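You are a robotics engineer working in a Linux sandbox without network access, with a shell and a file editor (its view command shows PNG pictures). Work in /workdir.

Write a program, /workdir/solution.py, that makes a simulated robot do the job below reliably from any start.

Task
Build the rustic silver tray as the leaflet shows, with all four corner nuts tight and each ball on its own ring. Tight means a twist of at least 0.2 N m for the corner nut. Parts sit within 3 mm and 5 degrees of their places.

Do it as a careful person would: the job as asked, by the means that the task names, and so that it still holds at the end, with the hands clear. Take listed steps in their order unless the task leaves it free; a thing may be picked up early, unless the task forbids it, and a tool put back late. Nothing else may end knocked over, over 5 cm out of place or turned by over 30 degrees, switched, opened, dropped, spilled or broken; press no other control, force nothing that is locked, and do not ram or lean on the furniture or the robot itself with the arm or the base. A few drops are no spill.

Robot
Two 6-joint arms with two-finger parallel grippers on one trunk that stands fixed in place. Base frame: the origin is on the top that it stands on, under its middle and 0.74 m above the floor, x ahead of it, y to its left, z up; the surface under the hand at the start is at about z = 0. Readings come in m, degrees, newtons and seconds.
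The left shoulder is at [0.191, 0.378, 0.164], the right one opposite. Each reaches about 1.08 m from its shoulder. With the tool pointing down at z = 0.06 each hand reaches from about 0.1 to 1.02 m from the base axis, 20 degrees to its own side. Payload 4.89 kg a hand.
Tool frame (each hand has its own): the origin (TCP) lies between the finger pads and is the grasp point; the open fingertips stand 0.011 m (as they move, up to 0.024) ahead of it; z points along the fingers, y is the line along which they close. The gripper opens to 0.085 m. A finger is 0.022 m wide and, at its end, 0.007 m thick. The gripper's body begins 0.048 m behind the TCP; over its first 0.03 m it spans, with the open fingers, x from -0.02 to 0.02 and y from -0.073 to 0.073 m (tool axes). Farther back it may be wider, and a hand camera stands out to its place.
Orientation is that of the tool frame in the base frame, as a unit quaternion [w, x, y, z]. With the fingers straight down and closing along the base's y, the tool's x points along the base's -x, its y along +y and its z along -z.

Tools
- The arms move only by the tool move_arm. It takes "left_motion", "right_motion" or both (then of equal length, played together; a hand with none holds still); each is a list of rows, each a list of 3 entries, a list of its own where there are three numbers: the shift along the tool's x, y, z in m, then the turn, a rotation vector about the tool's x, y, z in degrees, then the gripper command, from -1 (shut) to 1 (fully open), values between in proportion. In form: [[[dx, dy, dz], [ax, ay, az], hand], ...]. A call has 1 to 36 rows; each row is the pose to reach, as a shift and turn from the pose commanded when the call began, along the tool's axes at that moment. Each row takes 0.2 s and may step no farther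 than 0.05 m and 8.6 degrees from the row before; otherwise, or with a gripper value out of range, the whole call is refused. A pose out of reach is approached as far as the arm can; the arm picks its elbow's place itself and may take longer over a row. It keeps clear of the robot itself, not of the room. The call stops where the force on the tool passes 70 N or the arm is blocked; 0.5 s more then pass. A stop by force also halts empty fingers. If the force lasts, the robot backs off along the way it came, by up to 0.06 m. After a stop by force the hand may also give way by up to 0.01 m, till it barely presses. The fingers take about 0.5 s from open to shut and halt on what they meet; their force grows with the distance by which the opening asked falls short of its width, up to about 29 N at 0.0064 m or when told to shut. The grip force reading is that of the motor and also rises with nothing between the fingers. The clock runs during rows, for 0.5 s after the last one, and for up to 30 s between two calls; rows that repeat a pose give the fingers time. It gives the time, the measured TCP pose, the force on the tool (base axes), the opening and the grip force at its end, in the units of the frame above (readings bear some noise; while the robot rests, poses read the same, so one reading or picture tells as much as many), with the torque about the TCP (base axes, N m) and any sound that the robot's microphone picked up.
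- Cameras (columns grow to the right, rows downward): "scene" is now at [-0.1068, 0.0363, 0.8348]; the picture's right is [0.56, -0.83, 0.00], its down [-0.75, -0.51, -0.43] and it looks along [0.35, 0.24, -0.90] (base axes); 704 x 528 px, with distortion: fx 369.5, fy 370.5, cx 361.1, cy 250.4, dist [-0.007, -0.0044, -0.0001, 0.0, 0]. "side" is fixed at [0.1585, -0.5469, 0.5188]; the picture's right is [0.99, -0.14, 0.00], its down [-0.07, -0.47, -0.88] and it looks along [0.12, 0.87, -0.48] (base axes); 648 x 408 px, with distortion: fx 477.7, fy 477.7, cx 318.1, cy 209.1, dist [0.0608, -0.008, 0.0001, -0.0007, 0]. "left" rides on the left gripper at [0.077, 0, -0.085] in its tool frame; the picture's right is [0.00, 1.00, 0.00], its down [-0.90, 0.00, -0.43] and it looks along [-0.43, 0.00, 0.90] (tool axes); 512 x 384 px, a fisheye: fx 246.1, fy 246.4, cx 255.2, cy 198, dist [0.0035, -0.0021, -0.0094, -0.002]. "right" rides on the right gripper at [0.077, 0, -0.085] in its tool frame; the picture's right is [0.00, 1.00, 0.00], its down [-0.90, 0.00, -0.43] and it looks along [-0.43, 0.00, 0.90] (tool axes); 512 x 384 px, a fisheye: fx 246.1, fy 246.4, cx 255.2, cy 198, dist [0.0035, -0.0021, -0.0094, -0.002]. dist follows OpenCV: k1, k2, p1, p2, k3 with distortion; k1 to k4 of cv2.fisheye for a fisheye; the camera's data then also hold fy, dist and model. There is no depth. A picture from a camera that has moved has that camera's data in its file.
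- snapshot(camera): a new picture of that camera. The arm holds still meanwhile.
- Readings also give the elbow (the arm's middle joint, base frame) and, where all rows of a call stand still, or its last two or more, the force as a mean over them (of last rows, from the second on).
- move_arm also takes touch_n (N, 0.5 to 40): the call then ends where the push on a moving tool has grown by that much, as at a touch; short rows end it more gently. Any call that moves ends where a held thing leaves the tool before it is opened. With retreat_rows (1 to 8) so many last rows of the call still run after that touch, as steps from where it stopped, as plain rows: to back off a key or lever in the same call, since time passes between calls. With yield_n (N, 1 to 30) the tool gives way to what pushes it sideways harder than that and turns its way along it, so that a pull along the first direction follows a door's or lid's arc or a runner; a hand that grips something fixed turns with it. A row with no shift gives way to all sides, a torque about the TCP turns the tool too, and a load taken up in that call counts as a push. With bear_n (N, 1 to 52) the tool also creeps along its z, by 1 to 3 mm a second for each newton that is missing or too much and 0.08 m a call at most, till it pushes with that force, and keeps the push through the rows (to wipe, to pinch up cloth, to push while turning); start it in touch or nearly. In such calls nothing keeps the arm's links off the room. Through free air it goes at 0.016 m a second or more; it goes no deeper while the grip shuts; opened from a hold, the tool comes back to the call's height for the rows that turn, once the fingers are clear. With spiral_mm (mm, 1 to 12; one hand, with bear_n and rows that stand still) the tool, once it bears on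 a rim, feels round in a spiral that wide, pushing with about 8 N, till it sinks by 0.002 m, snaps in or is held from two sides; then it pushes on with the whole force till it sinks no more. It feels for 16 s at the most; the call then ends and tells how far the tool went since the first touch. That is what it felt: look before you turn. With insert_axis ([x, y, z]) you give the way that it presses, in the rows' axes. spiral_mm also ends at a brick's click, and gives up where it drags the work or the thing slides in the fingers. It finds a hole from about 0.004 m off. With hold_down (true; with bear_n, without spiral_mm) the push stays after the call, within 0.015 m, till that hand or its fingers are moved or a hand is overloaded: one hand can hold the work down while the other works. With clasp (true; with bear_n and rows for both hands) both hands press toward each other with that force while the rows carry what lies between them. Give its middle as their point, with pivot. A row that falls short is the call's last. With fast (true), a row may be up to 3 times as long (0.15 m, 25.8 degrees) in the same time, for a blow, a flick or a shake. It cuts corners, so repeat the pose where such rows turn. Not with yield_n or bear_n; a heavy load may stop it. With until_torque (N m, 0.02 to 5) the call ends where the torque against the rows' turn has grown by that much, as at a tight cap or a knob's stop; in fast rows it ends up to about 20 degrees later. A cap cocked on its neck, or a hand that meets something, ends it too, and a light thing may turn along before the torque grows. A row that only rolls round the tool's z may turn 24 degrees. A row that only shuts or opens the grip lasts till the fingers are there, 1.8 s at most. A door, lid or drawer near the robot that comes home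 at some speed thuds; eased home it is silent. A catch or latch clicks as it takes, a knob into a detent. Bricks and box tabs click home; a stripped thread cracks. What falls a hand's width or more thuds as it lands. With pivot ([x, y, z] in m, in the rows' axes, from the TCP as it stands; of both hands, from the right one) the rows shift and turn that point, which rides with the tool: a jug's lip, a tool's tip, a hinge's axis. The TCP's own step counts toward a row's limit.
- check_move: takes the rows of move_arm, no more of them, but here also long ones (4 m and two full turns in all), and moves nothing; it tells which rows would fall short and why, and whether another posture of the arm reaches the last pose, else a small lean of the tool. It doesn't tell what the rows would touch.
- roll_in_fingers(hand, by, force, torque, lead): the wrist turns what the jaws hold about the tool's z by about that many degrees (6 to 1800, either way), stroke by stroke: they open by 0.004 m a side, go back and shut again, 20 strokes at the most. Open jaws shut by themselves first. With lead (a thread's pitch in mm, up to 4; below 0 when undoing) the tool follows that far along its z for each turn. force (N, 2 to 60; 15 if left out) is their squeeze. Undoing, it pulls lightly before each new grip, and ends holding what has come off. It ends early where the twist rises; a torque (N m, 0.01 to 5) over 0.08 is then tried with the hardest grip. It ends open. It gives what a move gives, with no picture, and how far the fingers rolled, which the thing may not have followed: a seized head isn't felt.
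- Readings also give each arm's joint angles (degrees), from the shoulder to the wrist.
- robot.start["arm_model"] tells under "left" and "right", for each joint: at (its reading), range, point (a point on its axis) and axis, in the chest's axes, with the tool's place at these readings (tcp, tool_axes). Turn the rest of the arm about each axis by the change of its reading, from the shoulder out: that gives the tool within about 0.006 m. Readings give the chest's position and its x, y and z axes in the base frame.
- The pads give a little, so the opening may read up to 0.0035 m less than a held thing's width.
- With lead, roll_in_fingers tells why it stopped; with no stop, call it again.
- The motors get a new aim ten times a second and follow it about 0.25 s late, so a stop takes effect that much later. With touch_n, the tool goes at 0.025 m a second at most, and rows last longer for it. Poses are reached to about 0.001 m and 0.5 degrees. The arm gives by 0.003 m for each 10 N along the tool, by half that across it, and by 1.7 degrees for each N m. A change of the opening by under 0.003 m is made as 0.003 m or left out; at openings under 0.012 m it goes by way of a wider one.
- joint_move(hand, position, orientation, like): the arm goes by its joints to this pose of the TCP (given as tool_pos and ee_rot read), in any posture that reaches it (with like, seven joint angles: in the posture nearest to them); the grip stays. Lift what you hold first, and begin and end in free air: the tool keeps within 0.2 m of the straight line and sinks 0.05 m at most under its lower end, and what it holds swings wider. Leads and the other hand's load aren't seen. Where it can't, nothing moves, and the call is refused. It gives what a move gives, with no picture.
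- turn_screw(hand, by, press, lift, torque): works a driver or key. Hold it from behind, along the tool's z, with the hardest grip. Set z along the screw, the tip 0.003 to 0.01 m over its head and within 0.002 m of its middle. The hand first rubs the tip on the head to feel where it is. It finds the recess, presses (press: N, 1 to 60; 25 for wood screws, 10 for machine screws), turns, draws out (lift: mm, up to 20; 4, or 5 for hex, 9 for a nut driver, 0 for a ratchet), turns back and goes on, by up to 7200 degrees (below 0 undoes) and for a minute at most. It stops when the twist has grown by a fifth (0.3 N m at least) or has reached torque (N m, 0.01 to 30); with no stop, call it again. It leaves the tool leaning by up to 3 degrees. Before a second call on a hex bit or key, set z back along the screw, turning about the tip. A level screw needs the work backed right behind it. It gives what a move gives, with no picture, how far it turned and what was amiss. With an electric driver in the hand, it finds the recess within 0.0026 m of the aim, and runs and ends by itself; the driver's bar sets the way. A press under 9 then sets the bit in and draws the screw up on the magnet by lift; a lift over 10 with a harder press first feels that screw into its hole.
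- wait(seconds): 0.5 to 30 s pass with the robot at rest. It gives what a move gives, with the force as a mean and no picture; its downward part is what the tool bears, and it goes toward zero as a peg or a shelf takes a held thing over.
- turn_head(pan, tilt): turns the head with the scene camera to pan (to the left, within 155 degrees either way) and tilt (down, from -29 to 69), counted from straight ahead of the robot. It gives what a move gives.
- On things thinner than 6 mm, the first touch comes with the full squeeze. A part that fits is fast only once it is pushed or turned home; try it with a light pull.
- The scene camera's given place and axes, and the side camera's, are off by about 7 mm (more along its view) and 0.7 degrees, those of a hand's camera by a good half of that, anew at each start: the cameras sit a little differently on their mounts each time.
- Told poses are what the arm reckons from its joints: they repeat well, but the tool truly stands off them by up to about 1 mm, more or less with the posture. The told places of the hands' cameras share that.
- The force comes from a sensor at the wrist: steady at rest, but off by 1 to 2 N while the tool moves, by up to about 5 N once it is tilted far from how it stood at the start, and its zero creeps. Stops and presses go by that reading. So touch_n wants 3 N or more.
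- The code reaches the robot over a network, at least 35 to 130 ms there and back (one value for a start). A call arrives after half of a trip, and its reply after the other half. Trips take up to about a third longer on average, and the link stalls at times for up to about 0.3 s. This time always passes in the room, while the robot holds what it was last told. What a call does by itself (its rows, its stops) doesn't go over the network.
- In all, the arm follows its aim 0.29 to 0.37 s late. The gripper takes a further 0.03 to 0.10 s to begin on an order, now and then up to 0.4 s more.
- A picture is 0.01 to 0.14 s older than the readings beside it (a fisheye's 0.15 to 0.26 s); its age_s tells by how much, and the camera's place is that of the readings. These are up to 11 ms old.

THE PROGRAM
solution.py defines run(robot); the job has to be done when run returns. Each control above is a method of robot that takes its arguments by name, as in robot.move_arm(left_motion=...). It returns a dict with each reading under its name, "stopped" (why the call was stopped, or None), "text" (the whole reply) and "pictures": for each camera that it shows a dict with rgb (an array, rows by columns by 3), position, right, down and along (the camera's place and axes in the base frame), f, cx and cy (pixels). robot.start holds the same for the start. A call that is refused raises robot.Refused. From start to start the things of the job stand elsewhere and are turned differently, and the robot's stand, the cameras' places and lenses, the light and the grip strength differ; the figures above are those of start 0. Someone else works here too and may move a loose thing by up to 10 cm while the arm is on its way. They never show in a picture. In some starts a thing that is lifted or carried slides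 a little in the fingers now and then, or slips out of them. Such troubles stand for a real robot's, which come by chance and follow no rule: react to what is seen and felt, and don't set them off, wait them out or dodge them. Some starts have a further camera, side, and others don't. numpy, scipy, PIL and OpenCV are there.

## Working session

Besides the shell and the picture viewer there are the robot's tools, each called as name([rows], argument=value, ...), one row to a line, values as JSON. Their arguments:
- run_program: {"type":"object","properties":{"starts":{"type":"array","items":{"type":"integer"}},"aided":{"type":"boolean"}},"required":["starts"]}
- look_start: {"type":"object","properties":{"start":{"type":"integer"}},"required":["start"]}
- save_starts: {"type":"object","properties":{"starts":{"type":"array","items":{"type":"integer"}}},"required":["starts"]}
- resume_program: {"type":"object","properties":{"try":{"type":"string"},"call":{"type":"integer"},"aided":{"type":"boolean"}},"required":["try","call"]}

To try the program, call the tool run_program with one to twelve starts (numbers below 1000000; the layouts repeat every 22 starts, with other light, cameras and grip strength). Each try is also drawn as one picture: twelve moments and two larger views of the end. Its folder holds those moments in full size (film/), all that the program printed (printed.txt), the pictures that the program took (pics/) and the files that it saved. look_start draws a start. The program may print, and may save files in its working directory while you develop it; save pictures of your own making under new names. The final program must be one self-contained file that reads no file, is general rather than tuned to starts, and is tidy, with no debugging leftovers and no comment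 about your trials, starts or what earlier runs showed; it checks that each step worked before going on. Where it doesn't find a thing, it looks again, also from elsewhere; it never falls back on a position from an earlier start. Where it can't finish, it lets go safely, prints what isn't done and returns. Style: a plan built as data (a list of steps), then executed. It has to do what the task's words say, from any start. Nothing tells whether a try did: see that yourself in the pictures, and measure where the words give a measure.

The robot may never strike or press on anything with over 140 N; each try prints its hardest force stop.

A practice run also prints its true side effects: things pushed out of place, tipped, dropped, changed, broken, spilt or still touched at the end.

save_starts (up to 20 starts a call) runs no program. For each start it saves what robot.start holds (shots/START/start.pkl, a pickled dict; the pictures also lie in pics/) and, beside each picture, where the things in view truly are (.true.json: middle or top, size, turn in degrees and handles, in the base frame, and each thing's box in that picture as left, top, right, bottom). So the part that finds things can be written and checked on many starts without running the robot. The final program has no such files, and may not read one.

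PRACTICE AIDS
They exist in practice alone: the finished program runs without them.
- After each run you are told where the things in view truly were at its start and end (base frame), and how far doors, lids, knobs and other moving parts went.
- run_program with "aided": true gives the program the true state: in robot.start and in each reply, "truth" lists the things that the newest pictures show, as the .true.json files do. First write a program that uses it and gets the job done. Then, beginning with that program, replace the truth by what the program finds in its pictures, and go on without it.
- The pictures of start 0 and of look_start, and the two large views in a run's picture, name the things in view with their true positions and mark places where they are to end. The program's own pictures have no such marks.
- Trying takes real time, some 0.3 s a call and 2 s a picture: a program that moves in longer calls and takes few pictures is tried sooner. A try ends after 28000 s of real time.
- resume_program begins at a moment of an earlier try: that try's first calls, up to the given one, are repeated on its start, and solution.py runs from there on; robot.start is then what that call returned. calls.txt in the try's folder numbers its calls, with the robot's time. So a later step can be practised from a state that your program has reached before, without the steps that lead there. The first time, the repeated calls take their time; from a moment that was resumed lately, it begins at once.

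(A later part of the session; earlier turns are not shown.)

run_program(starts=[42,43,62,64,86,87,90,95,97,98,100,113])

```text
start 42: the program ran to its end; ended at 1853 s after 836 calls; force stops 0; side effects: none; picture: runs/066_start42/film.png
truly, at the start (base frame, m): plank floor middle [0.316, 0.35, 0.035], turned 169.0 degrees; long slat middle [0.318, 0.53, 0.014], turned 0.0 degrees; long slat middle [0.318, 0.576, 0.014], turned 0.0 degrees; long slat middle [0.318, 0.622, 0.014], turned 0.0 degrees; long slat middle [0.318, 0.668, 0.014], turned 0.0 degrees; short slat middle [0.303, 0.714, 0.014], turned 0.0 degrees; short slat middle [0.344, 0.78, 0.014], turned -160.0 degrees; tray handle middle [0.29, 0.161, 0.029], turned 16.0 degrees; tray handle middle [0.303, 0.082, 0.03], turned 0.0 degrees; ball ring middle [0.184, -0.035, 0.016], turned 94.0 degrees; white plastered ball middle [0.208, -0.093, 0.033], turned -90.0 degrees; ball ring middle [0.299, -0.029, 0.016], turned -90.0 degrees; large silver ball middle [0.281, -0.093, 0.039], turned -90.0 degrees; ball ring middle [0.372, -0.029, 0.016], turned -90.0 degrees; small silver ball middle [0.354, -0.093, 0.029], turned -90.0 degrees; ball ring middle [0.445, -0.029, 0.016], turned -90.0 degrees
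truly, at the end (base frame, m): plank floor middle [0.401, 0.358, 0.035], turned -93.0 degrees; long slat middle [0.476, 0.354, 0.018], turned 87.0 degrees; long slat middle [0.326, 0.363, 0.018], turned 87.0 degrees; long slat middle [0.476, 0.354, 0.042], turned 87.0 degrees; long slat middle [0.327, 0.364, 0.042], turned 87.0 degrees; short slat middle [0.408, 0.484, 0.03], turned 177.0 degrees; short slat middle [0.394, 0.234, 0.03], turned 177.0 degrees; tray handle middle [0.409, 0.483, 0.07], turned 177.0 degrees; tray handle middle [0.394, 0.234, 0.07], turned -3.0 degrees; ball ring middle [0.382, 0.387, 0.02], turned -29.0 degrees; white plastered ball middle [0.419, 0.44, 0.044], turned -3.0 degrees; ball ring middle [0.421, 0.331, 0.02], turned -139.0 degrees; large silver ball middle [0.382, 0.387, 0.051], turned -78.0 degrees; ball ring middle [0.419, 0.44, 0.02], turned -48.0 degrees; small silver ball middle [0.421, 0.331, 0.04], turned -108.0 degrees; ball ring middle [0.385, 0.278, 0.02], turned 176.0 degrees
done: find the parts
done: lay the floor within reach
done: layer 1: long slat 1
done: layer 1: long slat 2
done: layer 2: short slat 1
done: layer 2: short slat 2
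done: layer 3: long slat 1
done: layer 3: long slat 2
done: layer 4: handle 1
done: layer 4: handle 2
cap nut 1: the fingers missed the cap nut
done: cap nut 1
done: cap nut 2
done: cap nut 3
done: cap nut 4
done: ring 1
done: ring 2
done: ring 3
done: ring 4
done: white ball
done: large silver ball
done: small silver ball
done: gold ball
done: check the white ball
done: check the large silver ball
done: check the small silver ball
done: check the gold ball
done: take the hands away
the tray is built

start 43: the program ran to its end; ended at 1456 s after 739 calls; force stops 0; side effects: none; picture: runs/066_start43/film.png
truly, at the start (base frame, m): plank floor middle [0.298, 0.32, 0.035], turned 157.0 degrees; long slat middle [0.315, 0.52, 0.014], turned -1.0 degrees; long slat middle [0.315, 0.566, 0.014], turned -1.0 degrees; long slat middle [0.316, 0.612, 0.014], turned -1.0 degrees; long slat middle [0.316, 0.658, 0.014], turned -1.0 degrees; short slat middle [0.301, 0.704, 0.014], turned -1.0 degrees; short slat middle [0.316, 0.766, 0.014], turned 6.0 degrees; tray handle middle [0.303, 0.132, 0.03], turned 0.0 degrees; tray handle middle [0.303, 0.082, 0.03], turned 0.0 degrees; ball ring middle [0.19, -0.026, 0.016], turned 179.0 degrees; white plastered ball middle [0.208, -0.093, 0.033], turned -90.0 degrees; ball ring middle [0.299, -0.029, 0.016], turned -90.0 degrees; large silver ball middle [0.281, -0.093, 0.039], turned -90.0 degrees; ball ring middle [0.372, -0.029, 0.016], turned -90.0 degrees; small silver ball middle [0.354, -0.093, 0.029], turned -90.0 degrees; ball ring middle [0.445, -0.029, 0.016], turned -90.0 degrees
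truly, at the end (base frame, m): plank floor middle [0.367, 0.327, 0.035], turned 89.0 degrees; long slat middle [0.292, 0.328, 0.042], turned -90.0 degrees; long slat middle [0.442, 0.326, 0.042], turned -91.0 degrees; long slat middle [0.291, 0.327, 0.018], turned 89.0 degrees; long slat middle [0.442, 0.326, 0.018], turned 89.0 degrees; short slat middle [0.369, 0.452, 0.03], turned 179.0 degrees; short slat middle [0.366, 0.202, 0.03], turned -1.0 degrees; tray handle middle [0.365, 0.202, 0.07], turned -1.0 degrees; tray handle middle [0.368, 0.451, 0.07], turned -1.0 degrees; ball ring middle [0.387, 0.3, 0.02], turned -121.0 degrees; white plastered ball middle [0.353, 0.245, 0.044], turned 179.0 degrees; ball ring middle [0.346, 0.353, 0.02], turned 29.0 degrees; large silver ball middle [0.387, 0.3, 0.051], turned -75.0 degrees; ball ring middle [0.353, 0.245, 0.02], turned 149.0 degrees; small silver ball middle [0.346, 0.353, 0.04], turned 75.0 degrees; ball ring middle [0.379, 0.408, 0.02], turned 164.0 degrees
done: find the parts
done: lay the floor within reach
done: layer 1: long slat 1
done: layer 1: long slat 2
layer 2: short slat 1: the fingers missed the short slat
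done: layer 2: short slat 1
done: layer 2: short slat 2
done: layer 3: long slat 1
done: layer 3: long slat 2
done: layer 4: handle 1
done: layer 4: handle 2
done: cap nut 1
done: cap nut 2
done: cap nut 3
done: cap nut 4
done: ring 1
done: ring 2
done: ring 3
done: ring 4
done: white ball
done: large silver ball
done: small silver ball
done: gold ball
done: check the white ball
done: check the large silver ball
done: check the small silver ball
done: check the gold ball
done: take the hands away
the tray is built

start 62: the program ran to its end; ended at 1485 s after 718 calls; force stops 0; side effects: none; picture: runs/066_start62/film.png
truly, at the start (base frame, m): plank floor middle [0.295, 0.359, 0.035], turned -12.0 degrees; long slat middle [0.318, 0.53, 0.014], turned 0.0 degrees; long slat middle [0.318, 0.576, 0.014], turned 0.0 degrees; long slat middle [0.318, 0.622, 0.014], turned 0.0 degrees; long slat middle [0.318, 0.668, 0.014], turned 0.0 degrees; short slat middle [0.303, 0.714, 0.014], turned 0.0 degrees; short slat middle [0.303, 0.76, 0.014], turned 0.0 degrees; tray handle middle [0.303, 0.132, 0.03], turned 0.0 degrees; tray handle middle [0.303, 0.082, 0.03], turned 0.0 degrees; ball ring middle [0.226, -0.029, 0.016], turned -90.0 degrees; white plastered ball middle [0.175, -0.098, 0.031], turned -78.0 degrees; ball ring middle [0.299, -0.029, 0.016], turned -90.0 degrees; large silver ball middle [0.281, -0.093, 0.039], turned -90.0 degrees; ball ring middle [0.372, -0.029, 0.016], turned -90.0 degrees; small silver ball middle [0.354, -0.093, 0.029], turned -90.0 degrees; ball ring middle [0.445, -0.029, 0.016], turned -90.0 degrees
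truly, at the end (base frame, m): plank floor middle [0.38, 0.332, 0.035], turned -92.0 degrees; long slat middle [0.305, 0.335, 0.042], turned 88.0 degrees; long slat middle [0.455, 0.329, 0.042], turned 88.0 degrees; long slat middle [0.455, 0.329, 0.018], turned 88.0 degrees; long slat middle [0.305, 0.335, 0.018], turned 88.0 degrees; short slat middle [0.375, 0.207, 0.03], turned 177.0 degrees; short slat middle [0.384, 0.456, 0.03], turned 178.0 degrees; tray handle middle [0.385, 0.456, 0.07], turned -2.0 degrees; tray handle middle [0.375, 0.207, 0.07], turned -2.0 degrees; ball ring middle [0.399, 0.303, 0.02], turned -92.0 degrees; white plastered ball middle [0.395, 0.413, 0.044], turned 10.0 degrees; ball ring middle [0.365, 0.251, 0.02], turned 132.0 degrees; large silver ball middle [0.36, 0.359, 0.051], turned -77.0 degrees; ball ring middle [0.395, 0.413, 0.02], turned -48.0 degrees; small silver ball middle [0.399, 0.303, 0.04], turned -93.0 degrees; ball ring middle [0.36, 0.359, 0.02], turned 73.0 degrees
done: find the parts
done: lay the floor within reach
done: layer 1: long slat 1
done: layer 1: long slat 2
layer 2: short slat 1: the left arm did not get to [0.303 0.759 0.085]: stopped in row 5 (left hand): the held thing left the tool; the commanded pose is now the measured one
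done: layer 2: short slat 1
done: layer 2: short slat 2
done: layer 3: long slat 1
done: layer 3: long slat 2
done: layer 4: handle 1
done: layer 4: handle 2
done: cap nut 1
done: cap nut 2
done: cap nut 3
done: cap nut 4
done: ring 1
done: ring 2
done: ring 3
done: ring 4
done: white ball
done: large silver ball
done: small silver ball
done: gold ball
done: check the white ball
done: check the large silver ball
done: check the small silver ball
done: check the gold ball
done: take the hands away
the tray is built

start 64: the program ran to its end; ended at 1621 s after 745 calls; force stops 0; side effects: none; picture: runs/066_start64/film.png
truly, at the start (base frame, m): plank floor middle [0.316, 0.35, 0.035], turned 169.0 degrees; long slat middle [0.318, 0.53, 0.014], turned 0.0 degrees; long slat middle [0.318, 0.576, 0.014], turned 0.0 degrees; long slat middle [0.318, 0.622, 0.014], turned 0.0 degrees; long slat middle [0.318, 0.668, 0.014], turned 0.0 degrees; short slat middle [0.303, 0.714, 0.014], turned 0.0 degrees; short slat middle [0.344, 0.78, 0.014], turned -160.0 degrees; tray handle middle [0.29, 0.161, 0.029], turned 16.0 degrees; tray handle middle [0.303, 0.082, 0.03], turned 0.0 degrees; ball ring middle [0.184, -0.035, 0.016], turned 94.0 degrees; white plastered ball middle [0.208, -0.093, 0.033], turned -90.0 degrees; ball ring middle [0.299, -0.029, 0.016], turned -90.0 degrees; large silver ball middle [0.281, -0.093, 0.039], turned -90.0 degrees; ball ring middle [0.372, -0.029, 0.016], turned -90.0 degrees; small silver ball middle [0.354, -0.093, 0.029], turned -90.0 degrees; ball ring middle [0.445, -0.029, 0.016], turned -90.0 degrees
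truly, at the end (base frame, m): plank floor middle [0.38, 0.351, 0.035], turned -94.0 degrees; long slat middle [0.455, 0.346, 0.018], turned -94.0 degrees; long slat middle [0.305, 0.357, 0.018], turned -95.0 degrees; long slat middle [0.306, 0.358, 0.042], turned -95.0 degrees; long slat middle [0.455, 0.345, 0.042], turned -94.0 degrees; short slat middle [0.39, 0.476, 0.03], turned 176.0 degrees; short slat middle [0.37, 0.227, 0.03], turned 175.0 degrees; tray handle middle [0.39, 0.476, 0.07], turned 176.0 degrees; tray handle middle [0.37, 0.226, 0.07], turned -4.0 degrees; ball ring middle [0.361, 0.27, 0.02], turned 59.0 degrees; white plastered ball middle [0.398, 0.432, 0.044], turned -4.0 degrees; ball ring middle [0.399, 0.323, 0.02], turned -139.0 degrees; large silver ball middle [0.361, 0.38, 0.051], turned -79.0 degrees; ball ring middle [0.398, 0.432, 0.02], turned -50.0 degrees; small silver ball middle [0.399, 0.323, 0.04], turned -109.0 degrees; ball ring middle [0.361, 0.38, 0.02], turned 79.0 degrees
done: find the parts
done: lay the floor within reach
done: layer 1: long slat 1
layer 1: long slat 2: the left arm did not get to [0.307 0.326 0.126]: stopped in row 14 (left hand): the held thing left the tool; the commanded pose is now the measured one
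done: layer 1: long slat 2
done: layer 2: short slat 1
done: layer 2: short slat 2
done: layer 3: long slat 1
done: layer 3: long slat 2
done: layer 4: handle 1
done: layer 4: handle 2
done: cap nut 1
done: cap nut 2
done: cap nut 3
done: cap nut 4
done: ring 1
done: ring 2
done: ring 3
done: ring 4
done: white ball
done: large silver ball
done: small silver ball
done: gold ball
done: check the white ball
done: check the large silver ball
done: check the small silver ball
done: check the gold ball
done: take the hands away
the tray is built

start 86: the program ran to its end; ended at 1730 s after 818 calls; force stops 0; side effects: none; picture: runs/066_start86/film.png
truly, at the start (base frame, m): plank floor middle [0.316, 0.35, 0.035], turned 169.0 degrees; long slat middle [0.318, 0.53, 0.014], turned 0.0 degrees; long slat middle [0.318, 0.576, 0.014], turned 0.0 degrees; long slat middle [0.318, 0.622, 0.014], turned 0.0 degrees; long slat middle [0.318, 0.668, 0.014], turned 0.0 degrees; short slat middle [0.303, 0.714, 0.014], turned 0.0 degrees; short slat middle [0.344, 0.78, 0.014], turned -160.0 degrees; tray handle middle [0.29, 0.161, 0.029], turned 16.0 degrees; tray handle middle [0.303, 0.082, 0.03], turned 0.0 degrees; ball ring middle [0.184, -0.035, 0.016], turned 94.0 degrees; white plastered ball middle [0.208, -0.093, 0.033], turned -90.0 degrees; ball ring middle [0.299, -0.029, 0.016], turned -90.0 degrees; large silver ball middle [0.281, -0.093, 0.039], turned -90.0 degrees; ball ring middle [0.372, -0.029, 0.016], turned -90.0 degrees; small silver ball middle [0.354, -0.093, 0.029], turned -90.0 degrees; ball ring middle [0.445, -0.029, 0.016], turned -90.0 degrees
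truly, at the end (base frame, m): plank floor middle [0.39, 0.343, 0.035], turned -94.0 degrees; long slat middle [0.465, 0.339, 0.018], turned -94.0 degrees; long slat middle [0.315, 0.348, 0.018], turned 86.0 degrees; long slat middle [0.464, 0.339, 0.042], turned -94.0 degrees; long slat middle [0.315, 0.348, 0.042], turned -94.0 degrees; short slat middle [0.397, 0.468, 0.03], turned 176.0 degrees; short slat middle [0.383, 0.219, 0.03], turned 176.0 degrees; tray handle middle [0.398, 0.468, 0.07], turned -4.0 degrees; tray handle middle [0.383, 0.219, 0.07], turned -4.0 degrees; ball ring middle [0.371, 0.371, 0.02], turned -30.0 degrees; white plastered ball middle [0.407, 0.424, 0.044], turned -4.0 degrees; ball ring middle [0.409, 0.315, 0.02], turned -139.0 degrees; large silver ball middle [0.371, 0.371, 0.051], turned -79.0 degrees; ball ring middle [0.407, 0.424, 0.02], turned -49.0 degrees; small silver ball middle [0.409, 0.315, 0.04], turned -109.0 degrees; ball ring middle [0.374, 0.263, 0.02], turned 176.0 degrees
done: find the parts
done: lay the floor within reach
done: layer 1: long slat 1
done: layer 1: long slat 2
done: layer 2: short slat 1
done: layer 2: short slat 2
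done: layer 3: long slat 1
done: layer 3: long slat 2
done: layer 4: handle 1
done: layer 4: handle 2
cap nut 1: the fingers missed the cap nut
done: cap nut 1
done: cap nut 2
done: cap nut 3
done: cap nut 4
done: ring 1
done: ring 2
done: ring 3
done: ring 4
done: white ball
done: large silver ball
done: small silver ball
done: gold ball
done: check the white ball
done: check the large silver ball
done: check the small silver ball
done: check the gold ball
done: take the hands away
the tray is built

start 87: the program ran to its end; ended at 1414 s after 715 calls; force stops 0; side effects: none; picture: runs/066_start87/film.png
truly, at the start (base frame, m): plank floor middle [0.298, 0.32, 0.035], turned 157.0 degrees; long slat middle [0.315, 0.52, 0.014], turned -1.0 degrees; long slat middle [0.315, 0.566, 0.014], turned -1.0 degrees; long slat middle [0.316, 0.612, 0.014], turned -1.0 degrees; long slat middle [0.316, 0.658, 0.014], turned -1.0 degrees; short slat middle [0.301, 0.704, 0.014], turned -1.0 degrees; short slat middle [0.316, 0.766, 0.014], turned 6.0 degrees; tray handle middle [0.303, 0.132, 0.03], turned 0.0 degrees; tray handle middle [0.303, 0.082, 0.03], turned 0.0 degrees; ball ring middle [0.19, -0.026, 0.016], turned 179.0 degrees; white plastered ball middle [0.208, -0.093, 0.033], turned -90.0 degrees; ball ring middle [0.299, -0.029, 0.016], turned -90.0 degrees; large silver ball middle [0.281, -0.093, 0.039], turned -90.0 degrees; ball ring middle [0.372, -0.029, 0.016], turned -90.0 degrees; small silver ball middle [0.354, -0.093, 0.029], turned -90.0 degrees; ball ring middle [0.445, -0.029, 0.016], turned -90.0 degrees
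truly, at the end (base frame, m): plank floor middle [0.393, 0.33, 0.035], turned 89.0 degrees; long slat middle [0.319, 0.332, 0.018], turned -91.0 degrees; long slat middle [0.319, 0.333, 0.042], turned -91.0 degrees; long slat middle [0.468, 0.328, 0.018], turned 89.0 degrees; long slat middle [0.468, 0.328, 0.042], turned -91.0 degrees; short slat middle [0.391, 0.205, 0.03], turned -1.0 degrees; short slat middle [0.396, 0.455, 0.03], turned -1.0 degrees; tray handle middle [0.396, 0.455, 0.07], turned -1.0 degrees; tray handle middle [0.392, 0.205, 0.07], turned -1.0 degrees; ball ring middle [0.414, 0.302, 0.02], turned -122.0 degrees; white plastered ball middle [0.381, 0.249, 0.044], turned 179.0 degrees; ball ring middle [0.374, 0.357, 0.02], turned 29.0 degrees; large silver ball middle [0.414, 0.302, 0.051], turned -76.0 degrees; ball ring middle [0.381, 0.249, 0.02], turned 149.0 degrees; small silver ball middle [0.374, 0.357, 0.04], turned 74.0 degrees; ball ring middle [0.407, 0.412, 0.02], turned -15.0 degrees
done: find the parts
done: lay the floor within reach
done: layer 1: long slat 1
done: layer 1: long slat 2
done: layer 2: short slat 1
done: layer 2: short slat 2
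done: layer 3: long slat 1
done: layer 3: long slat 2
done: layer 4: handle 1
done: layer 4: handle 2
done: cap nut 1
done: cap nut 2
done: cap nut 3
done: cap nut 4
done: ring 1
done: ring 2
done: ring 3
done: ring 4
done: white ball
done: large silver ball
done: small silver ball
done: gold ball
done: check the white ball
done: check the large silver ball
done: check the small silver ball
done: check the gold ball
done: take the hands away
the tray is built

start 90: the program ran to its end; ended at 1624 s after 738 calls; force stops 0; side effects: none; picture: runs/066_start90/film.png
truly, at the start (base frame, m): plank floor middle [0.272, -0.201, 0.035], turned 15.0 degrees; long slat middle [0.368, -0.02, 0.014], turned 0.0 degrees; long slat middle [0.368, 0.026, 0.014], turned 0.0 degrees; long slat middle [0.368, 0.072, 0.014], turned 0.0 degrees; long slat middle [0.368, 0.118, 0.014], turned 0.0 degrees; short slat middle [0.353, 0.164, 0.014], turned 0.0 degrees; short slat middle [0.353, 0.21, 0.014], turned 0.0 degrees; tray handle middle [0.353, -0.418, 0.03], turned 0.0 degrees; tray handle middle [0.353, -0.468, 0.03], turned 0.0 degrees; ball ring middle [0.276, -0.579, 0.016], turned -90.0 degrees; white plastered ball middle [0.258, -0.643, 0.033], turned -90.0 degrees; ball ring middle [0.349, -0.579, 0.016], turned -90.0 degrees; large silver ball middle [0.331, -0.643, 0.039], turned -90.0 degrees; ball ring middle [0.422, -0.579, 0.016], turned -90.0 degrees; small silver ball middle [0.404, -0.643, 0.029], turned -90.0 degrees; ball ring middle [0.495, -0.579, 0.016], turned -90.0 degrees
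truly, at the end (base frame, m): plank floor middle [0.373, -0.209, 0.035], turned -35.0 degrees; long slat middle [0.417, -0.148, 0.018], turned 145.0 degrees; long slat middle [0.417, -0.148, 0.042], turned 145.0 degrees; long slat middle [0.329, -0.27, 0.042], turned 145.0 degrees; long slat middle [0.33, -0.27, 0.018], turned -35.0 degrees; short slat middle [0.474, -0.281, 0.03], turned -125.0 degrees; short slat middle [0.271, -0.137, 0.03], turned -125.0 degrees; tray handle middle [0.271, -0.137, 0.07], turned -125.0 degrees; tray handle middle [0.475, -0.281, 0.07], turned -125.0 degrees; ball ring middle [0.407, -0.208, 0.02], turned 40.0 degrees; white plastered ball middle [0.313, -0.152, 0.044], turned 55.0 degrees; ball ring middle [0.339, -0.21, 0.02], turned 99.0 degrees; large silver ball middle [0.339, -0.21, 0.051], turned 160.0 degrees; ball ring middle [0.313, -0.152, 0.02], turned 25.0 degrees; small silver ball middle [0.407, -0.208, 0.04], turned -50.0 degrees; ball ring middle [0.432, -0.266, 0.02], turned 40.0 degrees
done: find the parts
done: lay the floor within reach
done: layer 1: long slat 1
layer 1: long slat 2: the right arm did not get to [0.338 0.073 0.085]: stopped in row 5 (right hand): the held thing left the tool; the commanded pose is now the measured one
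done: layer 1: long slat 2
done: layer 2: short slat 1
done: layer 2: short slat 2
done: layer 3: long slat 1
done: layer 3: long slat 2
done: layer 4: handle 1
done: layer 4: handle 2
cap nut 1: the fingers missed the cap nut
done: cap nut 1
done: cap nut 2
done: cap nut 3
done: cap nut 4
done: ring 1
done: ring 2
done: ring 3
done: ring 4
done: white ball
done: large silver ball
done: small silver ball
done: gold ball
done: check the white ball
done: check the large silver ball
done: check the small silver ball
done: check the gold ball
done: take the hands away
the tray is built

start 95: the program ran to its end; ended at 1664 s after 777 calls; force stops 0; side effects: none; picture: runs/066_start95/film.png
truly, at the start (base frame, m): plank floor middle [0.247, 0.333, 0.035], turned -91.0 degrees; long slat middle [0.268, 0.53, 0.014], turned 0.0 degrees; long slat middle [0.268, 0.576, 0.014], turned 0.0 degrees; long slat middle [0.268, 0.622, 0.014], turned 0.0 degrees; long slat middle [0.268, 0.668, 0.014], turned 0.0 degrees; short slat middle [0.253, 0.714, 0.014], turned 0.0 degrees; short slat middle [0.315, 0.779, 0.014], turned 17.0 degrees; tray handle middle [0.253, 0.132, 0.03], turned 0.0 degrees; tray handle middle [0.253, 0.082, 0.03], turned 0.0 degrees; ball ring middle [0.185, 0.039, 0.016], turned 92.0 degrees; white plastered ball middle [0.158, -0.093, 0.033], turned -90.0 degrees; ball ring middle [0.2, -0.028, 0.016], turned 105.0 degrees; large silver ball middle [0.231, -0.093, 0.039], turned -90.0 degrees; ball ring middle [0.322, -0.029, 0.016], turned -90.0 degrees; small silver ball middle [0.304, -0.093, 0.029], turned -90.0 degrees; ball ring middle [0.395, -0.029, 0.016], turned -90.0 degrees
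truly, at the end (base frame, m): plank floor middle [0.33, 0.306, 0.035], turned -91.0 degrees; long slat middle [0.405, 0.305, 0.042], turned -91.0 degrees; long slat middle [0.256, 0.308, 0.042], turned -91.0 degrees; long slat middle [0.255, 0.308, 0.018], turned -91.0 degrees; long slat middle [0.405, 0.304, 0.018], turned 89.0 degrees; short slat middle [0.333, 0.432, 0.03], turned 179.0 degrees; short slat middle [0.328, 0.182, 0.03], turned -1.0 degrees; tray handle middle [0.328, 0.182, 0.07], turned -1.0 degrees; tray handle middle [0.332, 0.431, 0.07], turned 179.0 degrees; ball ring middle [0.309, 0.334, 0.02], turned -58.0 degrees; white plastered ball middle [0.343, 0.388, 0.044], turned 0.0 degrees; ball ring middle [0.35, 0.279, 0.02], turned -166.0 degrees; large silver ball middle [0.309, 0.334, 0.051], turned -76.0 degrees; ball ring middle [0.343, 0.388, 0.02], turned -31.0 degrees; small silver ball middle [0.35, 0.279, 0.04], turned -106.0 degrees; ball ring middle [0.316, 0.225, 0.02], turned -11.0 degrees
done: find the parts
done: lay the floor within reach
layer 1: long slat 1: the long slat slipped out of the fingers
done: layer 1: long slat 1
layer 1: long slat 2: the left arm did not get to [0.259 0.252 0.126]: stopped in row 5 (left hand): the held thing left the tool; the commanded pose is now the measured one
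done: layer 1: long slat 2
done: layer 2: short slat 1
done: layer 2: short slat 2
done: layer 3: long slat 1
done: layer 3: long slat 2
done: layer 4: handle 1
done: layer 4: handle 2
done: cap nut 1
cap nut 2: the cap nut does not go onto the post
done: cap nut 2
done: cap nut 3
done: cap nut 4
done: ring 1
done: ring 2
done: ring 3
done: ring 4
done: white ball
done: large silver ball
done: small silver ball
done: gold ball
done: check the white ball
done: check the large silver ball
done: check the small silver ball
done: check the gold ball
done: take the hands away
the tray is built

start 97: the program ran to its end; ended at 1388 s after 538 calls; force stops 0; side effects: none; picture: runs/066_start97/film.png
truly, at the start (base frame, m): plank floor middle [0.306, 0.329, 0.035], turned -83.0 degrees; long slat middle [0.318, 0.53, 0.014], turned 0.0 degrees; long slat middle [0.318, 0.576, 0.014], turned 0.0 degrees; long slat middle [0.318, 0.622, 0.014], turned 0.0 degrees; long slat middle [0.318, 0.668, 0.014], turned 0.0 degrees; short slat middle [0.303, 0.714, 0.014], turned 0.0 degrees; short slat middle [0.303, 0.76, 0.014], turned 0.0 degrees; tray handle middle [0.303, 0.132, 0.03], turned 0.0 degrees; tray handle middle [0.303, 0.082, 0.03], turned 0.0 degrees; ball ring middle [0.226, -0.029, 0.016], turned -90.0 degrees; white plastered ball middle [0.208, -0.093, 0.033], turned -90.0 degrees; ball ring middle [0.299, -0.029, 0.016], turned -90.0 degrees; large silver ball middle [0.281, -0.093, 0.039], turned -90.0 degrees; ball ring middle [0.372, -0.029, 0.016], turned -90.0 degrees; small silver ball middle [0.354, -0.093, 0.029], turned -90.0 degrees; ball ring middle [0.445, -0.029, 0.016], turned -90.0 degrees
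truly, at the end (base frame, m): plank floor middle [0.35, 0.3, 0.045], turned -65.0 degrees; long slat middle [0.418, 0.33, 0.026], turned 114.0 degrees; long slat middle [0.318, 0.577, 0.014], turned 1.0 degrees; long slat middle [0.319, -0.222, 0.006], turned 180.0 degrees; long slat middle [0.318, 0.668, 0.014], turned 0.0 degrees; short slat middle [0.303, 0.714, 0.014], turned 0.0 degrees; short slat middle [0.303, 0.76, 0.014], turned 0.0 degrees; tray handle middle [0.302, 0.131, 0.03], turned 0.0 degrees; tray handle middle [0.303, 0.082, 0.03], turned 0.0 degrees; ball ring middle [0.226, -0.029, 0.016], turned -90.0 degrees; white plastered ball middle [0.208, -0.093, 0.033], turned -90.0 degrees; ball ring middle [0.299, -0.029, 0.016], turned -90.0 degrees; large silver ball middle [0.281, -0.093, 0.039], turned -90.0 degrees; ball ring middle [0.372, -0.029, 0.016], turned -90.0 degrees; small silver ball middle [0.354, -0.093, 0.029], turned -90.0 degrees; ball ring middle [0.445, -0.029, 0.016], turned -90.0 degrees
done: find the parts
done: lay the floor within reach
done: layer 1: long slat 1
layer 1: long slat 2: the left arm did not get to [0.4   0.398 0.2  ]: stopped in row 7 (left hand): the held thing left the tool; the commanded pose is now the measured one
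layer 1: long slat 2: the tray is not in sight
layer 1: long slat 2: the tray is not in sight
layer 1: long slat 2: the tray is not in sight
layer 1: long slat 2: the tray is not in sight
layer 1: long slat 2: the tray is not in sight
layer 1: long slat 2: the tray is not in sight
layer 1: long slat 2: the tray is not in sight
layer 1: long slat 2: the tray is not in sight
layer 1: long slat 2: the tray is not in sight
layer 1: long slat 2: the tray is not in sight
layer 1: long slat 2: the tray is not in sight
done: take the hands away
not done: layer 1: long slat 2; layer 2: short slat 1; layer 2: short slat 2; layer 3: long slat 1; layer 3: long slat 2; layer 4: handle 1; layer 4: handle 2; cap nut 1; cap nut 2; cap nut 3; cap nut 4; ring 1; ring 2; ring 3; ring 4; white ball; large silver ball; small silver ball; gold ball; check the white ball; check the large silver ball; check the small silver ball; check the gold ball

start 98: the program ran to its end; ended at 1561 s after 736 calls; force stops 0; side effects: none; picture: runs/066_start98/film.png
truly, at the start (base frame, m): plank floor middle [0.293, -0.224, 0.035], turned -17.0 degrees; long slat middle [0.368, -0.02, 0.014], turned 0.0 degrees; long slat middle [0.368, 0.026, 0.014], turned 0.0 degrees; long slat middle [0.368, 0.072, 0.014], turned 0.0 degrees; long slat middle [0.368, 0.118, 0.014], turned 0.0 degrees; short slat middle [0.353, 0.164, 0.014], turned 0.0 degrees; short slat middle [0.267, 0.243, 0.01], turned 0.0 degrees; tray handle middle [0.353, -0.418, 0.03], turned 0.0 degrees; tray handle middle [0.353, -0.468, 0.03], turned 0.0 degrees; ball ring middle [0.276, -0.579, 0.016], turned -90.0 degrees; white plastered ball middle [0.229, -0.661, 0.031], turned 56.0 degrees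; ball ring middle [0.349, -0.579, 0.016], turned -90.0 degrees; large silver ball middle [0.331, -0.643, 0.039], turned -90.0 degrees; ball ring middle [0.422, -0.579, 0.016], turned -90.0 degrees; small silver ball middle [0.404, -0.643, 0.029], turned -90.0 degrees; ball ring middle [0.495, -0.579, 0.016], turned -90.0 degrees
truly, at the end (base frame, m): plank floor middle [0.359, -0.211, 0.035], turned -35.0 degrees; long slat middle [0.401, -0.15, 0.018], turned 145.0 degrees; long slat middle [0.315, -0.273, 0.018], turned 145.0 degrees; long slat middle [0.401, -0.15, 0.042], turned 145.0 degrees; long slat middle [0.315, -0.272, 0.042], turned 145.0 degrees; short slat middle [0.257, -0.139, 0.03], turned -125.0 degrees; short slat middle [0.461, -0.284, 0.03], turned -125.0 degrees; tray handle middle [0.256, -0.139, 0.07], turned -125.0 degrees; tray handle middle [0.46, -0.283, 0.07], turned -125.0 degrees; ball ring middle [0.325, -0.212, 0.02], turned 146.0 degrees; white plastered ball middle [0.299, -0.154, 0.044], turned -160.0 degrees; ball ring middle [0.299, -0.154, 0.02], turned 10.0 degrees; large silver ball middle [0.325, -0.212, 0.051], turned 160.0 degrees; ball ring middle [0.392, -0.209, 0.02], turned -65.0 degrees; small silver ball middle [0.392, -0.209, 0.04], turned -50.0 degrees; ball ring middle [0.418, -0.268, 0.02], turned -140.0 degrees
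done: find the parts
done: lay the floor within reach
done: layer 1: long slat 1
done: layer 1: long slat 2
done: layer 2: short slat 1
done: layer 2: short slat 2
done: layer 3: long slat 1
done: layer 3: long slat 2
done: layer 4: handle 1
done: layer 4: handle 2
done: cap nut 1
done: cap nut 2
done: cap nut 3
done: cap nut 4
done: ring 1
done: ring 2
done: ring 3
done: ring 4
done: white ball
done: large silver ball
done: small silver ball
done: gold ball
done: check the white ball
done: check the large silver ball
done: check the small silver ball
done: check the gold ball
done: take the hands away
the tray is built

start 100: the program ran to its end; ended at 1433 s after 697 calls; force stops 0; side effects: none; picture: runs/066_start100/film.png
truly, at the start (base frame, m): plank floor middle [0.29, 0.33, 0.035], turned -24.0 degrees; long slat middle [0.318, 0.53, 0.014], turned 0.0 degrees; long slat middle [0.318, 0.576, 0.014], turned 0.0 degrees; long slat middle [0.318, 0.622, 0.014], turned 0.0 degrees; long slat middle [0.318, 0.668, 0.014], turned 0.0 degrees; short slat middle [0.303, 0.714, 0.014], turned 0.0 degrees; short slat middle [0.303, 0.76, 0.014], turned 0.0 degrees; tray handle middle [0.303, 0.132, 0.03], turned 0.0 degrees; tray handle middle [0.303, 0.082, 0.03], turned 0.0 degrees; ball ring middle [0.226, -0.029, 0.016], turned -90.0 degrees; white plastered ball middle [0.208, -0.093, 0.033], turned -90.0 degrees; ball ring middle [0.299, -0.029, 0.016], turned -90.0 degrees; large silver ball middle [0.281, -0.093, 0.039], turned -90.0 degrees; ball ring middle [0.372, -0.029, 0.016], turned -90.0 degrees; small silver ball middle [0.354, -0.093, 0.029], turned -90.0 degrees; ball ring middle [0.445, -0.029, 0.016], turned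 -90.0 degrees
truly, at the end (base frame, m): plank floor middle [0.385, 0.35, 0.035], turned -91.0 degrees; long slat middle [0.46, 0.347, 0.018], turned -92.0 degrees; long slat middle [0.46, 0.348, 0.042], turned -92.0 degrees; long slat middle [0.311, 0.351, 0.018], turned 88.0 degrees; long slat middle [0.311, 0.351, 0.042], turned 88.0 degrees; short slat middle [0.389, 0.475, 0.03], turned 179.0 degrees; short slat middle [0.382, 0.225, 0.03], turned -2.0 degrees; tray handle middle [0.382, 0.225, 0.07], turned -2.0 degrees; tray handle middle [0.388, 0.475, 0.07], turned 179.0 degrees; ball ring middle [0.405, 0.322, 0.02], turned -16.0 degrees; white plastered ball middle [0.4, 0.431, 0.044], turned -2.0 degrees; ball ring middle [0.365, 0.377, 0.02], turned 44.0 degrees; large silver ball middle [0.365, 0.377, 0.051], turned -76.0 degrees; ball ring middle [0.4, 0.431, 0.02], turned -31.0 degrees; small silver ball middle [0.405, 0.322, 0.04], turned -106.0 degrees; ball ring middle [0.371, 0.269, 0.02], turned 164.0 degrees
done: find the parts
done: lay the floor within reach
done: layer 1: long slat 1
done: layer 1: long slat 2
done: layer 2: short slat 1
done: layer 2: short slat 2
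done: layer 3: long slat 1
done: layer 3: long slat 2
done: layer 4: handle 1
done: layer 4: handle 2
done: cap nut 1
done: cap nut 2
done: cap nut 3
done: cap nut 4
done: ring 1
done: ring 2
done: ring 3
done: ring 4
done: white ball
done: large silver ball
done: small silver ball
done: gold ball
done: check the white ball
done: check the large silver ball
done: check the small silver ball
done: check the gold ball
done: take the hands away
the tray is built

start 113: the program ran to its end; ended at 1528 s after 722 calls; force stops 0; side effects: none; picture: runs/066_start113/film.png
truly, at the start (base frame, m): plank floor middle [0.308, -0.23, 0.035], turned -159.0 degrees; long slat middle [0.368, -0.02, 0.014], turned 0.0 degrees; long slat middle [0.368, 0.026, 0.014], turned 0.0 degrees; long slat middle [0.368, 0.072, 0.014], turned 0.0 degrees; long slat middle [0.368, 0.118, 0.014], turned 0.0 degrees; short slat middle [0.353, 0.164, 0.014], turned 0.0 degrees; short slat middle [0.348, 0.247, 0.012], turned 161.0 degrees; tray handle middle [0.353, -0.418, 0.03], turned 0.0 degrees; tray handle middle [0.353, -0.468, 0.03], turned 0.0 degrees; ball ring middle [0.276, -0.579, 0.016], turned -90.0 degrees; white plastered ball middle [0.258, -0.643, 0.033], turned -90.0 degrees; ball ring middle [0.349, -0.579, 0.016], turned -90.0 degrees; large silver ball middle [0.331, -0.643, 0.039], turned -90.0 degrees; ball ring middle [0.422, -0.579, 0.016], turned -90.0 degrees; small silver ball middle [0.404, -0.643, 0.029], turned -90.0 degrees; ball ring middle [0.495, -0.579, 0.016], turned -90.0 degrees
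truly, at the end (base frame, m): plank floor middle [0.378, -0.224, 0.035], turned -82.0 degrees; long slat middle [0.453, -0.214, 0.018], turned 98.0 degrees; long slat middle [0.304, -0.233, 0.018], turned -83.0 degrees; long slat middle [0.452, -0.214, 0.042], turned -82.0 degrees; long slat middle [0.304, -0.233, 0.042], turned 98.0 degrees; short slat middle [0.362, -0.1, 0.03], turned -173.0 degrees; short slat middle [0.394, -0.348, 0.03], turned -173.0 degrees; tray handle middle [0.395, -0.347, 0.07], turned 8.0 degrees; tray handle middle [0.363, -0.1, 0.07], turned -172.0 degrees; ball ring middle [0.402, -0.248, 0.02], turned -7.0 degrees; white plastered ball middle [0.38, -0.141, 0.044], turned 8.0 degrees; ball ring middle [0.354, -0.2, 0.02], turned 37.0 degrees; large silver ball middle [0.354, -0.2, 0.051], turned -67.0 degrees; ball ring middle [0.38, -0.141, 0.02], turned -22.0 degrees; small silver ball middle [0.402, -0.248, 0.04], turned -97.0 degrees; ball ring middle [0.378, -0.307, 0.02], turned 172.0 degrees
done: find the parts
done: lay the floor within reach
done: layer 1: long slat 1
layer 1: long slat 2: the fingers missed the long slat
done: layer 1: long slat 2
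done: layer 2: short slat 1
done: layer 2: short slat 2
done: layer 3: long slat 1
done: layer 3: long slat 2
done: layer 4: handle 1
done: layer 4: handle 2
done: cap nut 1
done: cap nut 2
done: cap nut 3
done: cap nut 4
done: ring 1
done: ring 2
done: ring 3
done: ring 4
done: white ball
done: large silver ball
done: small silver ball
done: gold ball
done: check the white ball
done: check the large silver ball
done: check the small silver ball
done: check the gold ball
done: take the hands away
the tray is built
```

View /workdir/runs/066_start97/film.png

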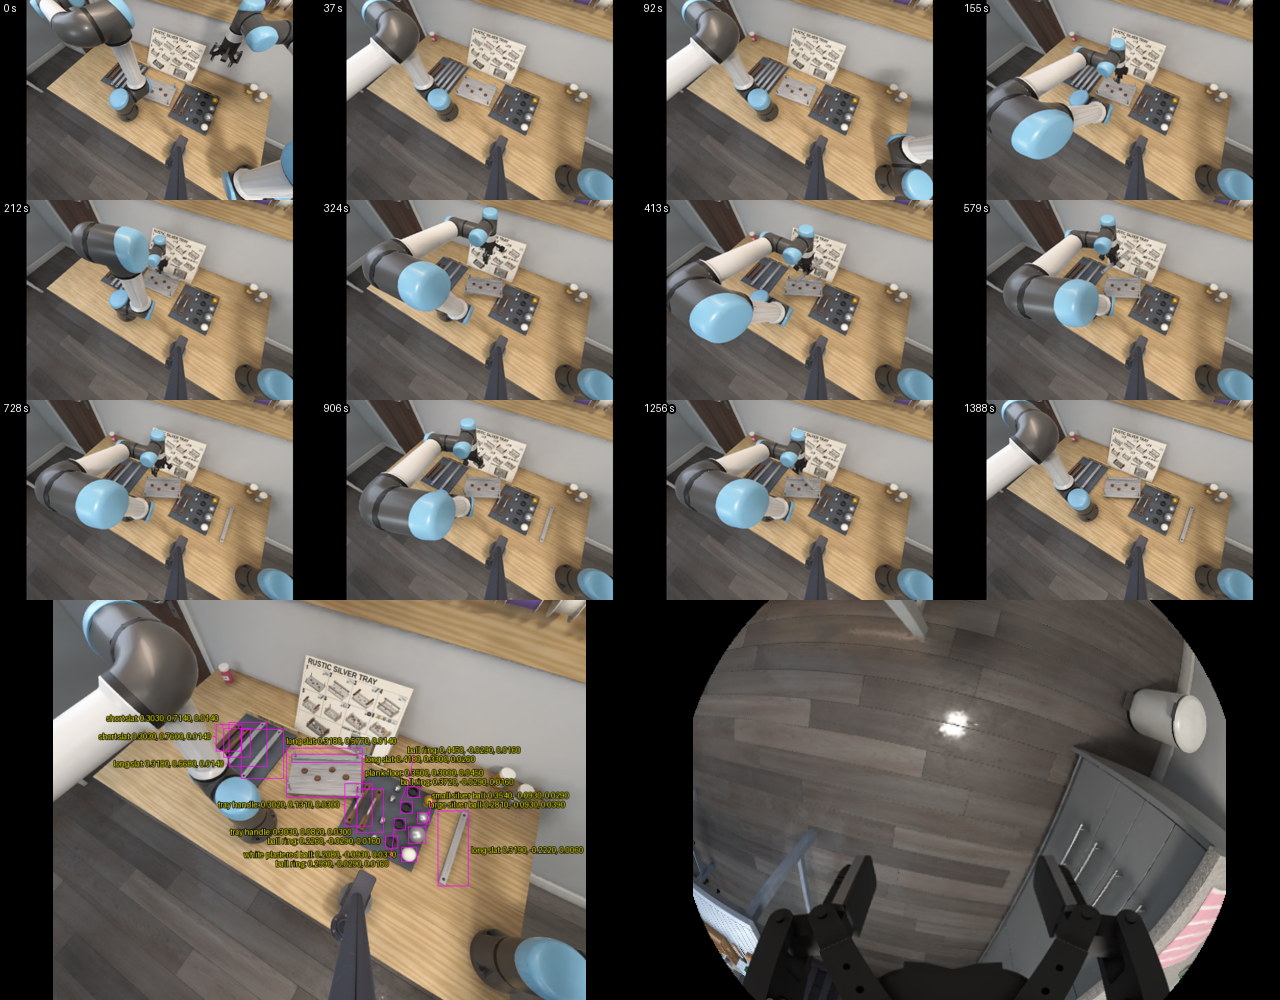

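```bash
cd /workdir && ls runs/066_start97 && sed -n 60,175p runs/066_start97/calls.txt | awk '{printf "%s:%s:%s  ", $1,$2,substr($4,1,4)}'; echo; ls runs/066_start97/pics | head -120 | grep png | tr '\n' ' '; cat vv.py
```

```text
calls.txt
film
film.png
pics
printed.txt
solution.py
60:202.3:move  61:202.4:snap  62:204.4:move  63:204.4:snap  64:206.3:move  65:211.8:move  66:214.0:move  67:215.5:move  68:217.5:move  69:217.5:snap  70:221.3:move  71:221.3:snap  72:223.4:move  73:223.5:snap  74:227.8:move  75:227.9:snap  76:229.6:move  77:229.6:snap  78:232.1:move  79:234.2:move  80:235.6:move  81:237.3:move  82:237.3:snap  83:241.6:move  84:241.6:snap  85:243.6:move  86:245.4:move  87:247.3:move  88:249.1:move  89:249.1:snap  90:251.2:move  91:253.1:move  92:254.9:move  93:254.9:snap  94:256.8:move  95:262.2:move  96:267.6:move  97:268.8:move  98:274.2:move  99:275.2:move  100:276.8:move  101:278.4:move  102:278.4:snap  103:280.5:move  104:282.0:move  105:285.0:move  106:285.1:snap  107:287.2:move  108:287.2:snap  109:291.0:move  110:291.1:snap  111:293.0:move  112:293.0:snap  113:324.4:move  114:328.1:move  115:328.2:snap  116:330.3:move  117:330.3:snap  118:332.6:move  119:332.6:snap  120:339.2:move  121:339.2:snap  122:349.3:move  123:349.4:snap  124:356.1:move  125:356.1:snap  126:361.6:move  127:361.6:snap  128:363.3:move  129:363.3:snap  130:365.6:move  131:367.7:move  132:369.1:move  133:370.6:move  134:372.4:move  135:372.4:snap  136:378.5:move  137:378.6:snap  138:384.0:move  139:384.0:snap  140:391.3:move  141:391.3:snap  142:401.2:move  143:402.4:move  144:402.5:snap  145:409.5:move  146:409.6:snap  147:413.1:move  148:417.6:move  149:420.2:move  150:421.4:move  151:423.4:move  152:424.9:move  153:429.4:move  154:429.4:snap  155:431.5:move  156:431.6:snap  157:433.8:move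  158:433.9:snap  159:440.1:move  160:440.2:snap  161:450.0:move  162:450.0:snap  163:456.5:move  164:456.6:snap  165:462.3:move  166:462.3:snap  167:464.0:move  168:464.1:snap  169:466.6:move  170:468.6:move  171:470.0:move  172:471.7:move  173:471.7:snap  174:475.8:move  175:475.8:snap  
000_left.png 000_right.png 000_scene.png 000_side.png 006_left.png 008_left.png 011_left.png 013_left.png 019_right.png 022_right.png 024_right.png 027_right.png 030_right.png 032_right.png 035_right.png 037_right.png 044_left.png 046_left.png 049_left.png 051_left.png 054_left.png 064_left.png 067_left.png 069_left.png 074_left.png 078_left.png 080_left.png 087_left.png 089_left.png 092_left.png 094_left.png 096_left.png 102_left.png 104_left.png 110_left.png 114_left.png 124_left.png 129_left.png 131_left.png 133_left.png 135_left.png 139_left.png 141_left.png 143_left.png 145_left.png 148_left.png 150_left.png 152_left.png 154_left.png 161_left.png 163_left.png 165_left.png 168_left.png 171_left.png 173_left.png 182_left.png 184_left.png 186_left.png 189_left.png 191_left.png """vv.py cols width RUN:call[:crop] ... draws logged fits (crop = x0,y0,x1,y1); suffix r on call = raw"""
import sys,pickle
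from off import *
import devrun
def picfile(run,call):
    sn=[int(l.split()[0]) for l in open(run+'/calls.txt') if 'snapshot' in l];fs=pics(run[5:])
    return dict(zip(sn[::-1],fs[::-1]))[call]
def load(run,call):
    F=pickle.load(open(run+'/fits.pkl','rb')) if __import__('os').path.exists(run+'/fits.pkl') else []
    fs=[f for f in F if f[0]==call]
    p=loadpic(picfile(run,call))
    if not fs: return mkview(picfile(run,call)),[]
    v=View(p,fs[-1][2],0.022,fs[-1][1]);v.clear=np.unpackbits(fs[-1][3])[:v.clear.size].reshape(v.clear.shape)
    K=devrun.KINDS;th={}
    for f in sorted(fs,key=lambda f:-f[6]): th.setdefault((f[4],f[8]),Thing(K[f[4]],f[5],f[6],tuple(Thing(K[n],q) for n,q in f[7])))
    return v,list(th.values())
def rundir(s):
    a,b=s.split('.');return f'runs/{int(a):03d}_start{b}'
if __name__=='__main__':
    ims=[];lab=[]
    for a in sys.argv[3:]:
        a=a.split(':');raw=a[1].endswith('r');v,th=load(rundir(a[0]),int(a[1].rstrip('r')))
        crop=eval(a[2]) if len(a)>2 else None;k=4 if crop else 2
        im=draw(v,[] if raw else th,k,mask=not raw)
        if crop: im=im[crop[1]*k:crop[3]*k,crop[0]*k:crop[2]*k]
        ims.append(im);lab.append(a[0]+':'+a[1])
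    montage(ims,'v/m1.png',int(sys.argv[1]),int(sys.argv[2]),lab)
```

```bash
cd /workdir && python3 vv.py 4 400 66.97:73r 66.97:84r 66.97:93r 66.97:102r 66.97:106r 66.97:108r 66.97:110r 66.97:115r 66.97:119r 66.97:121r 66.97:137r 66.97:141r
```

```text
(no output)
```

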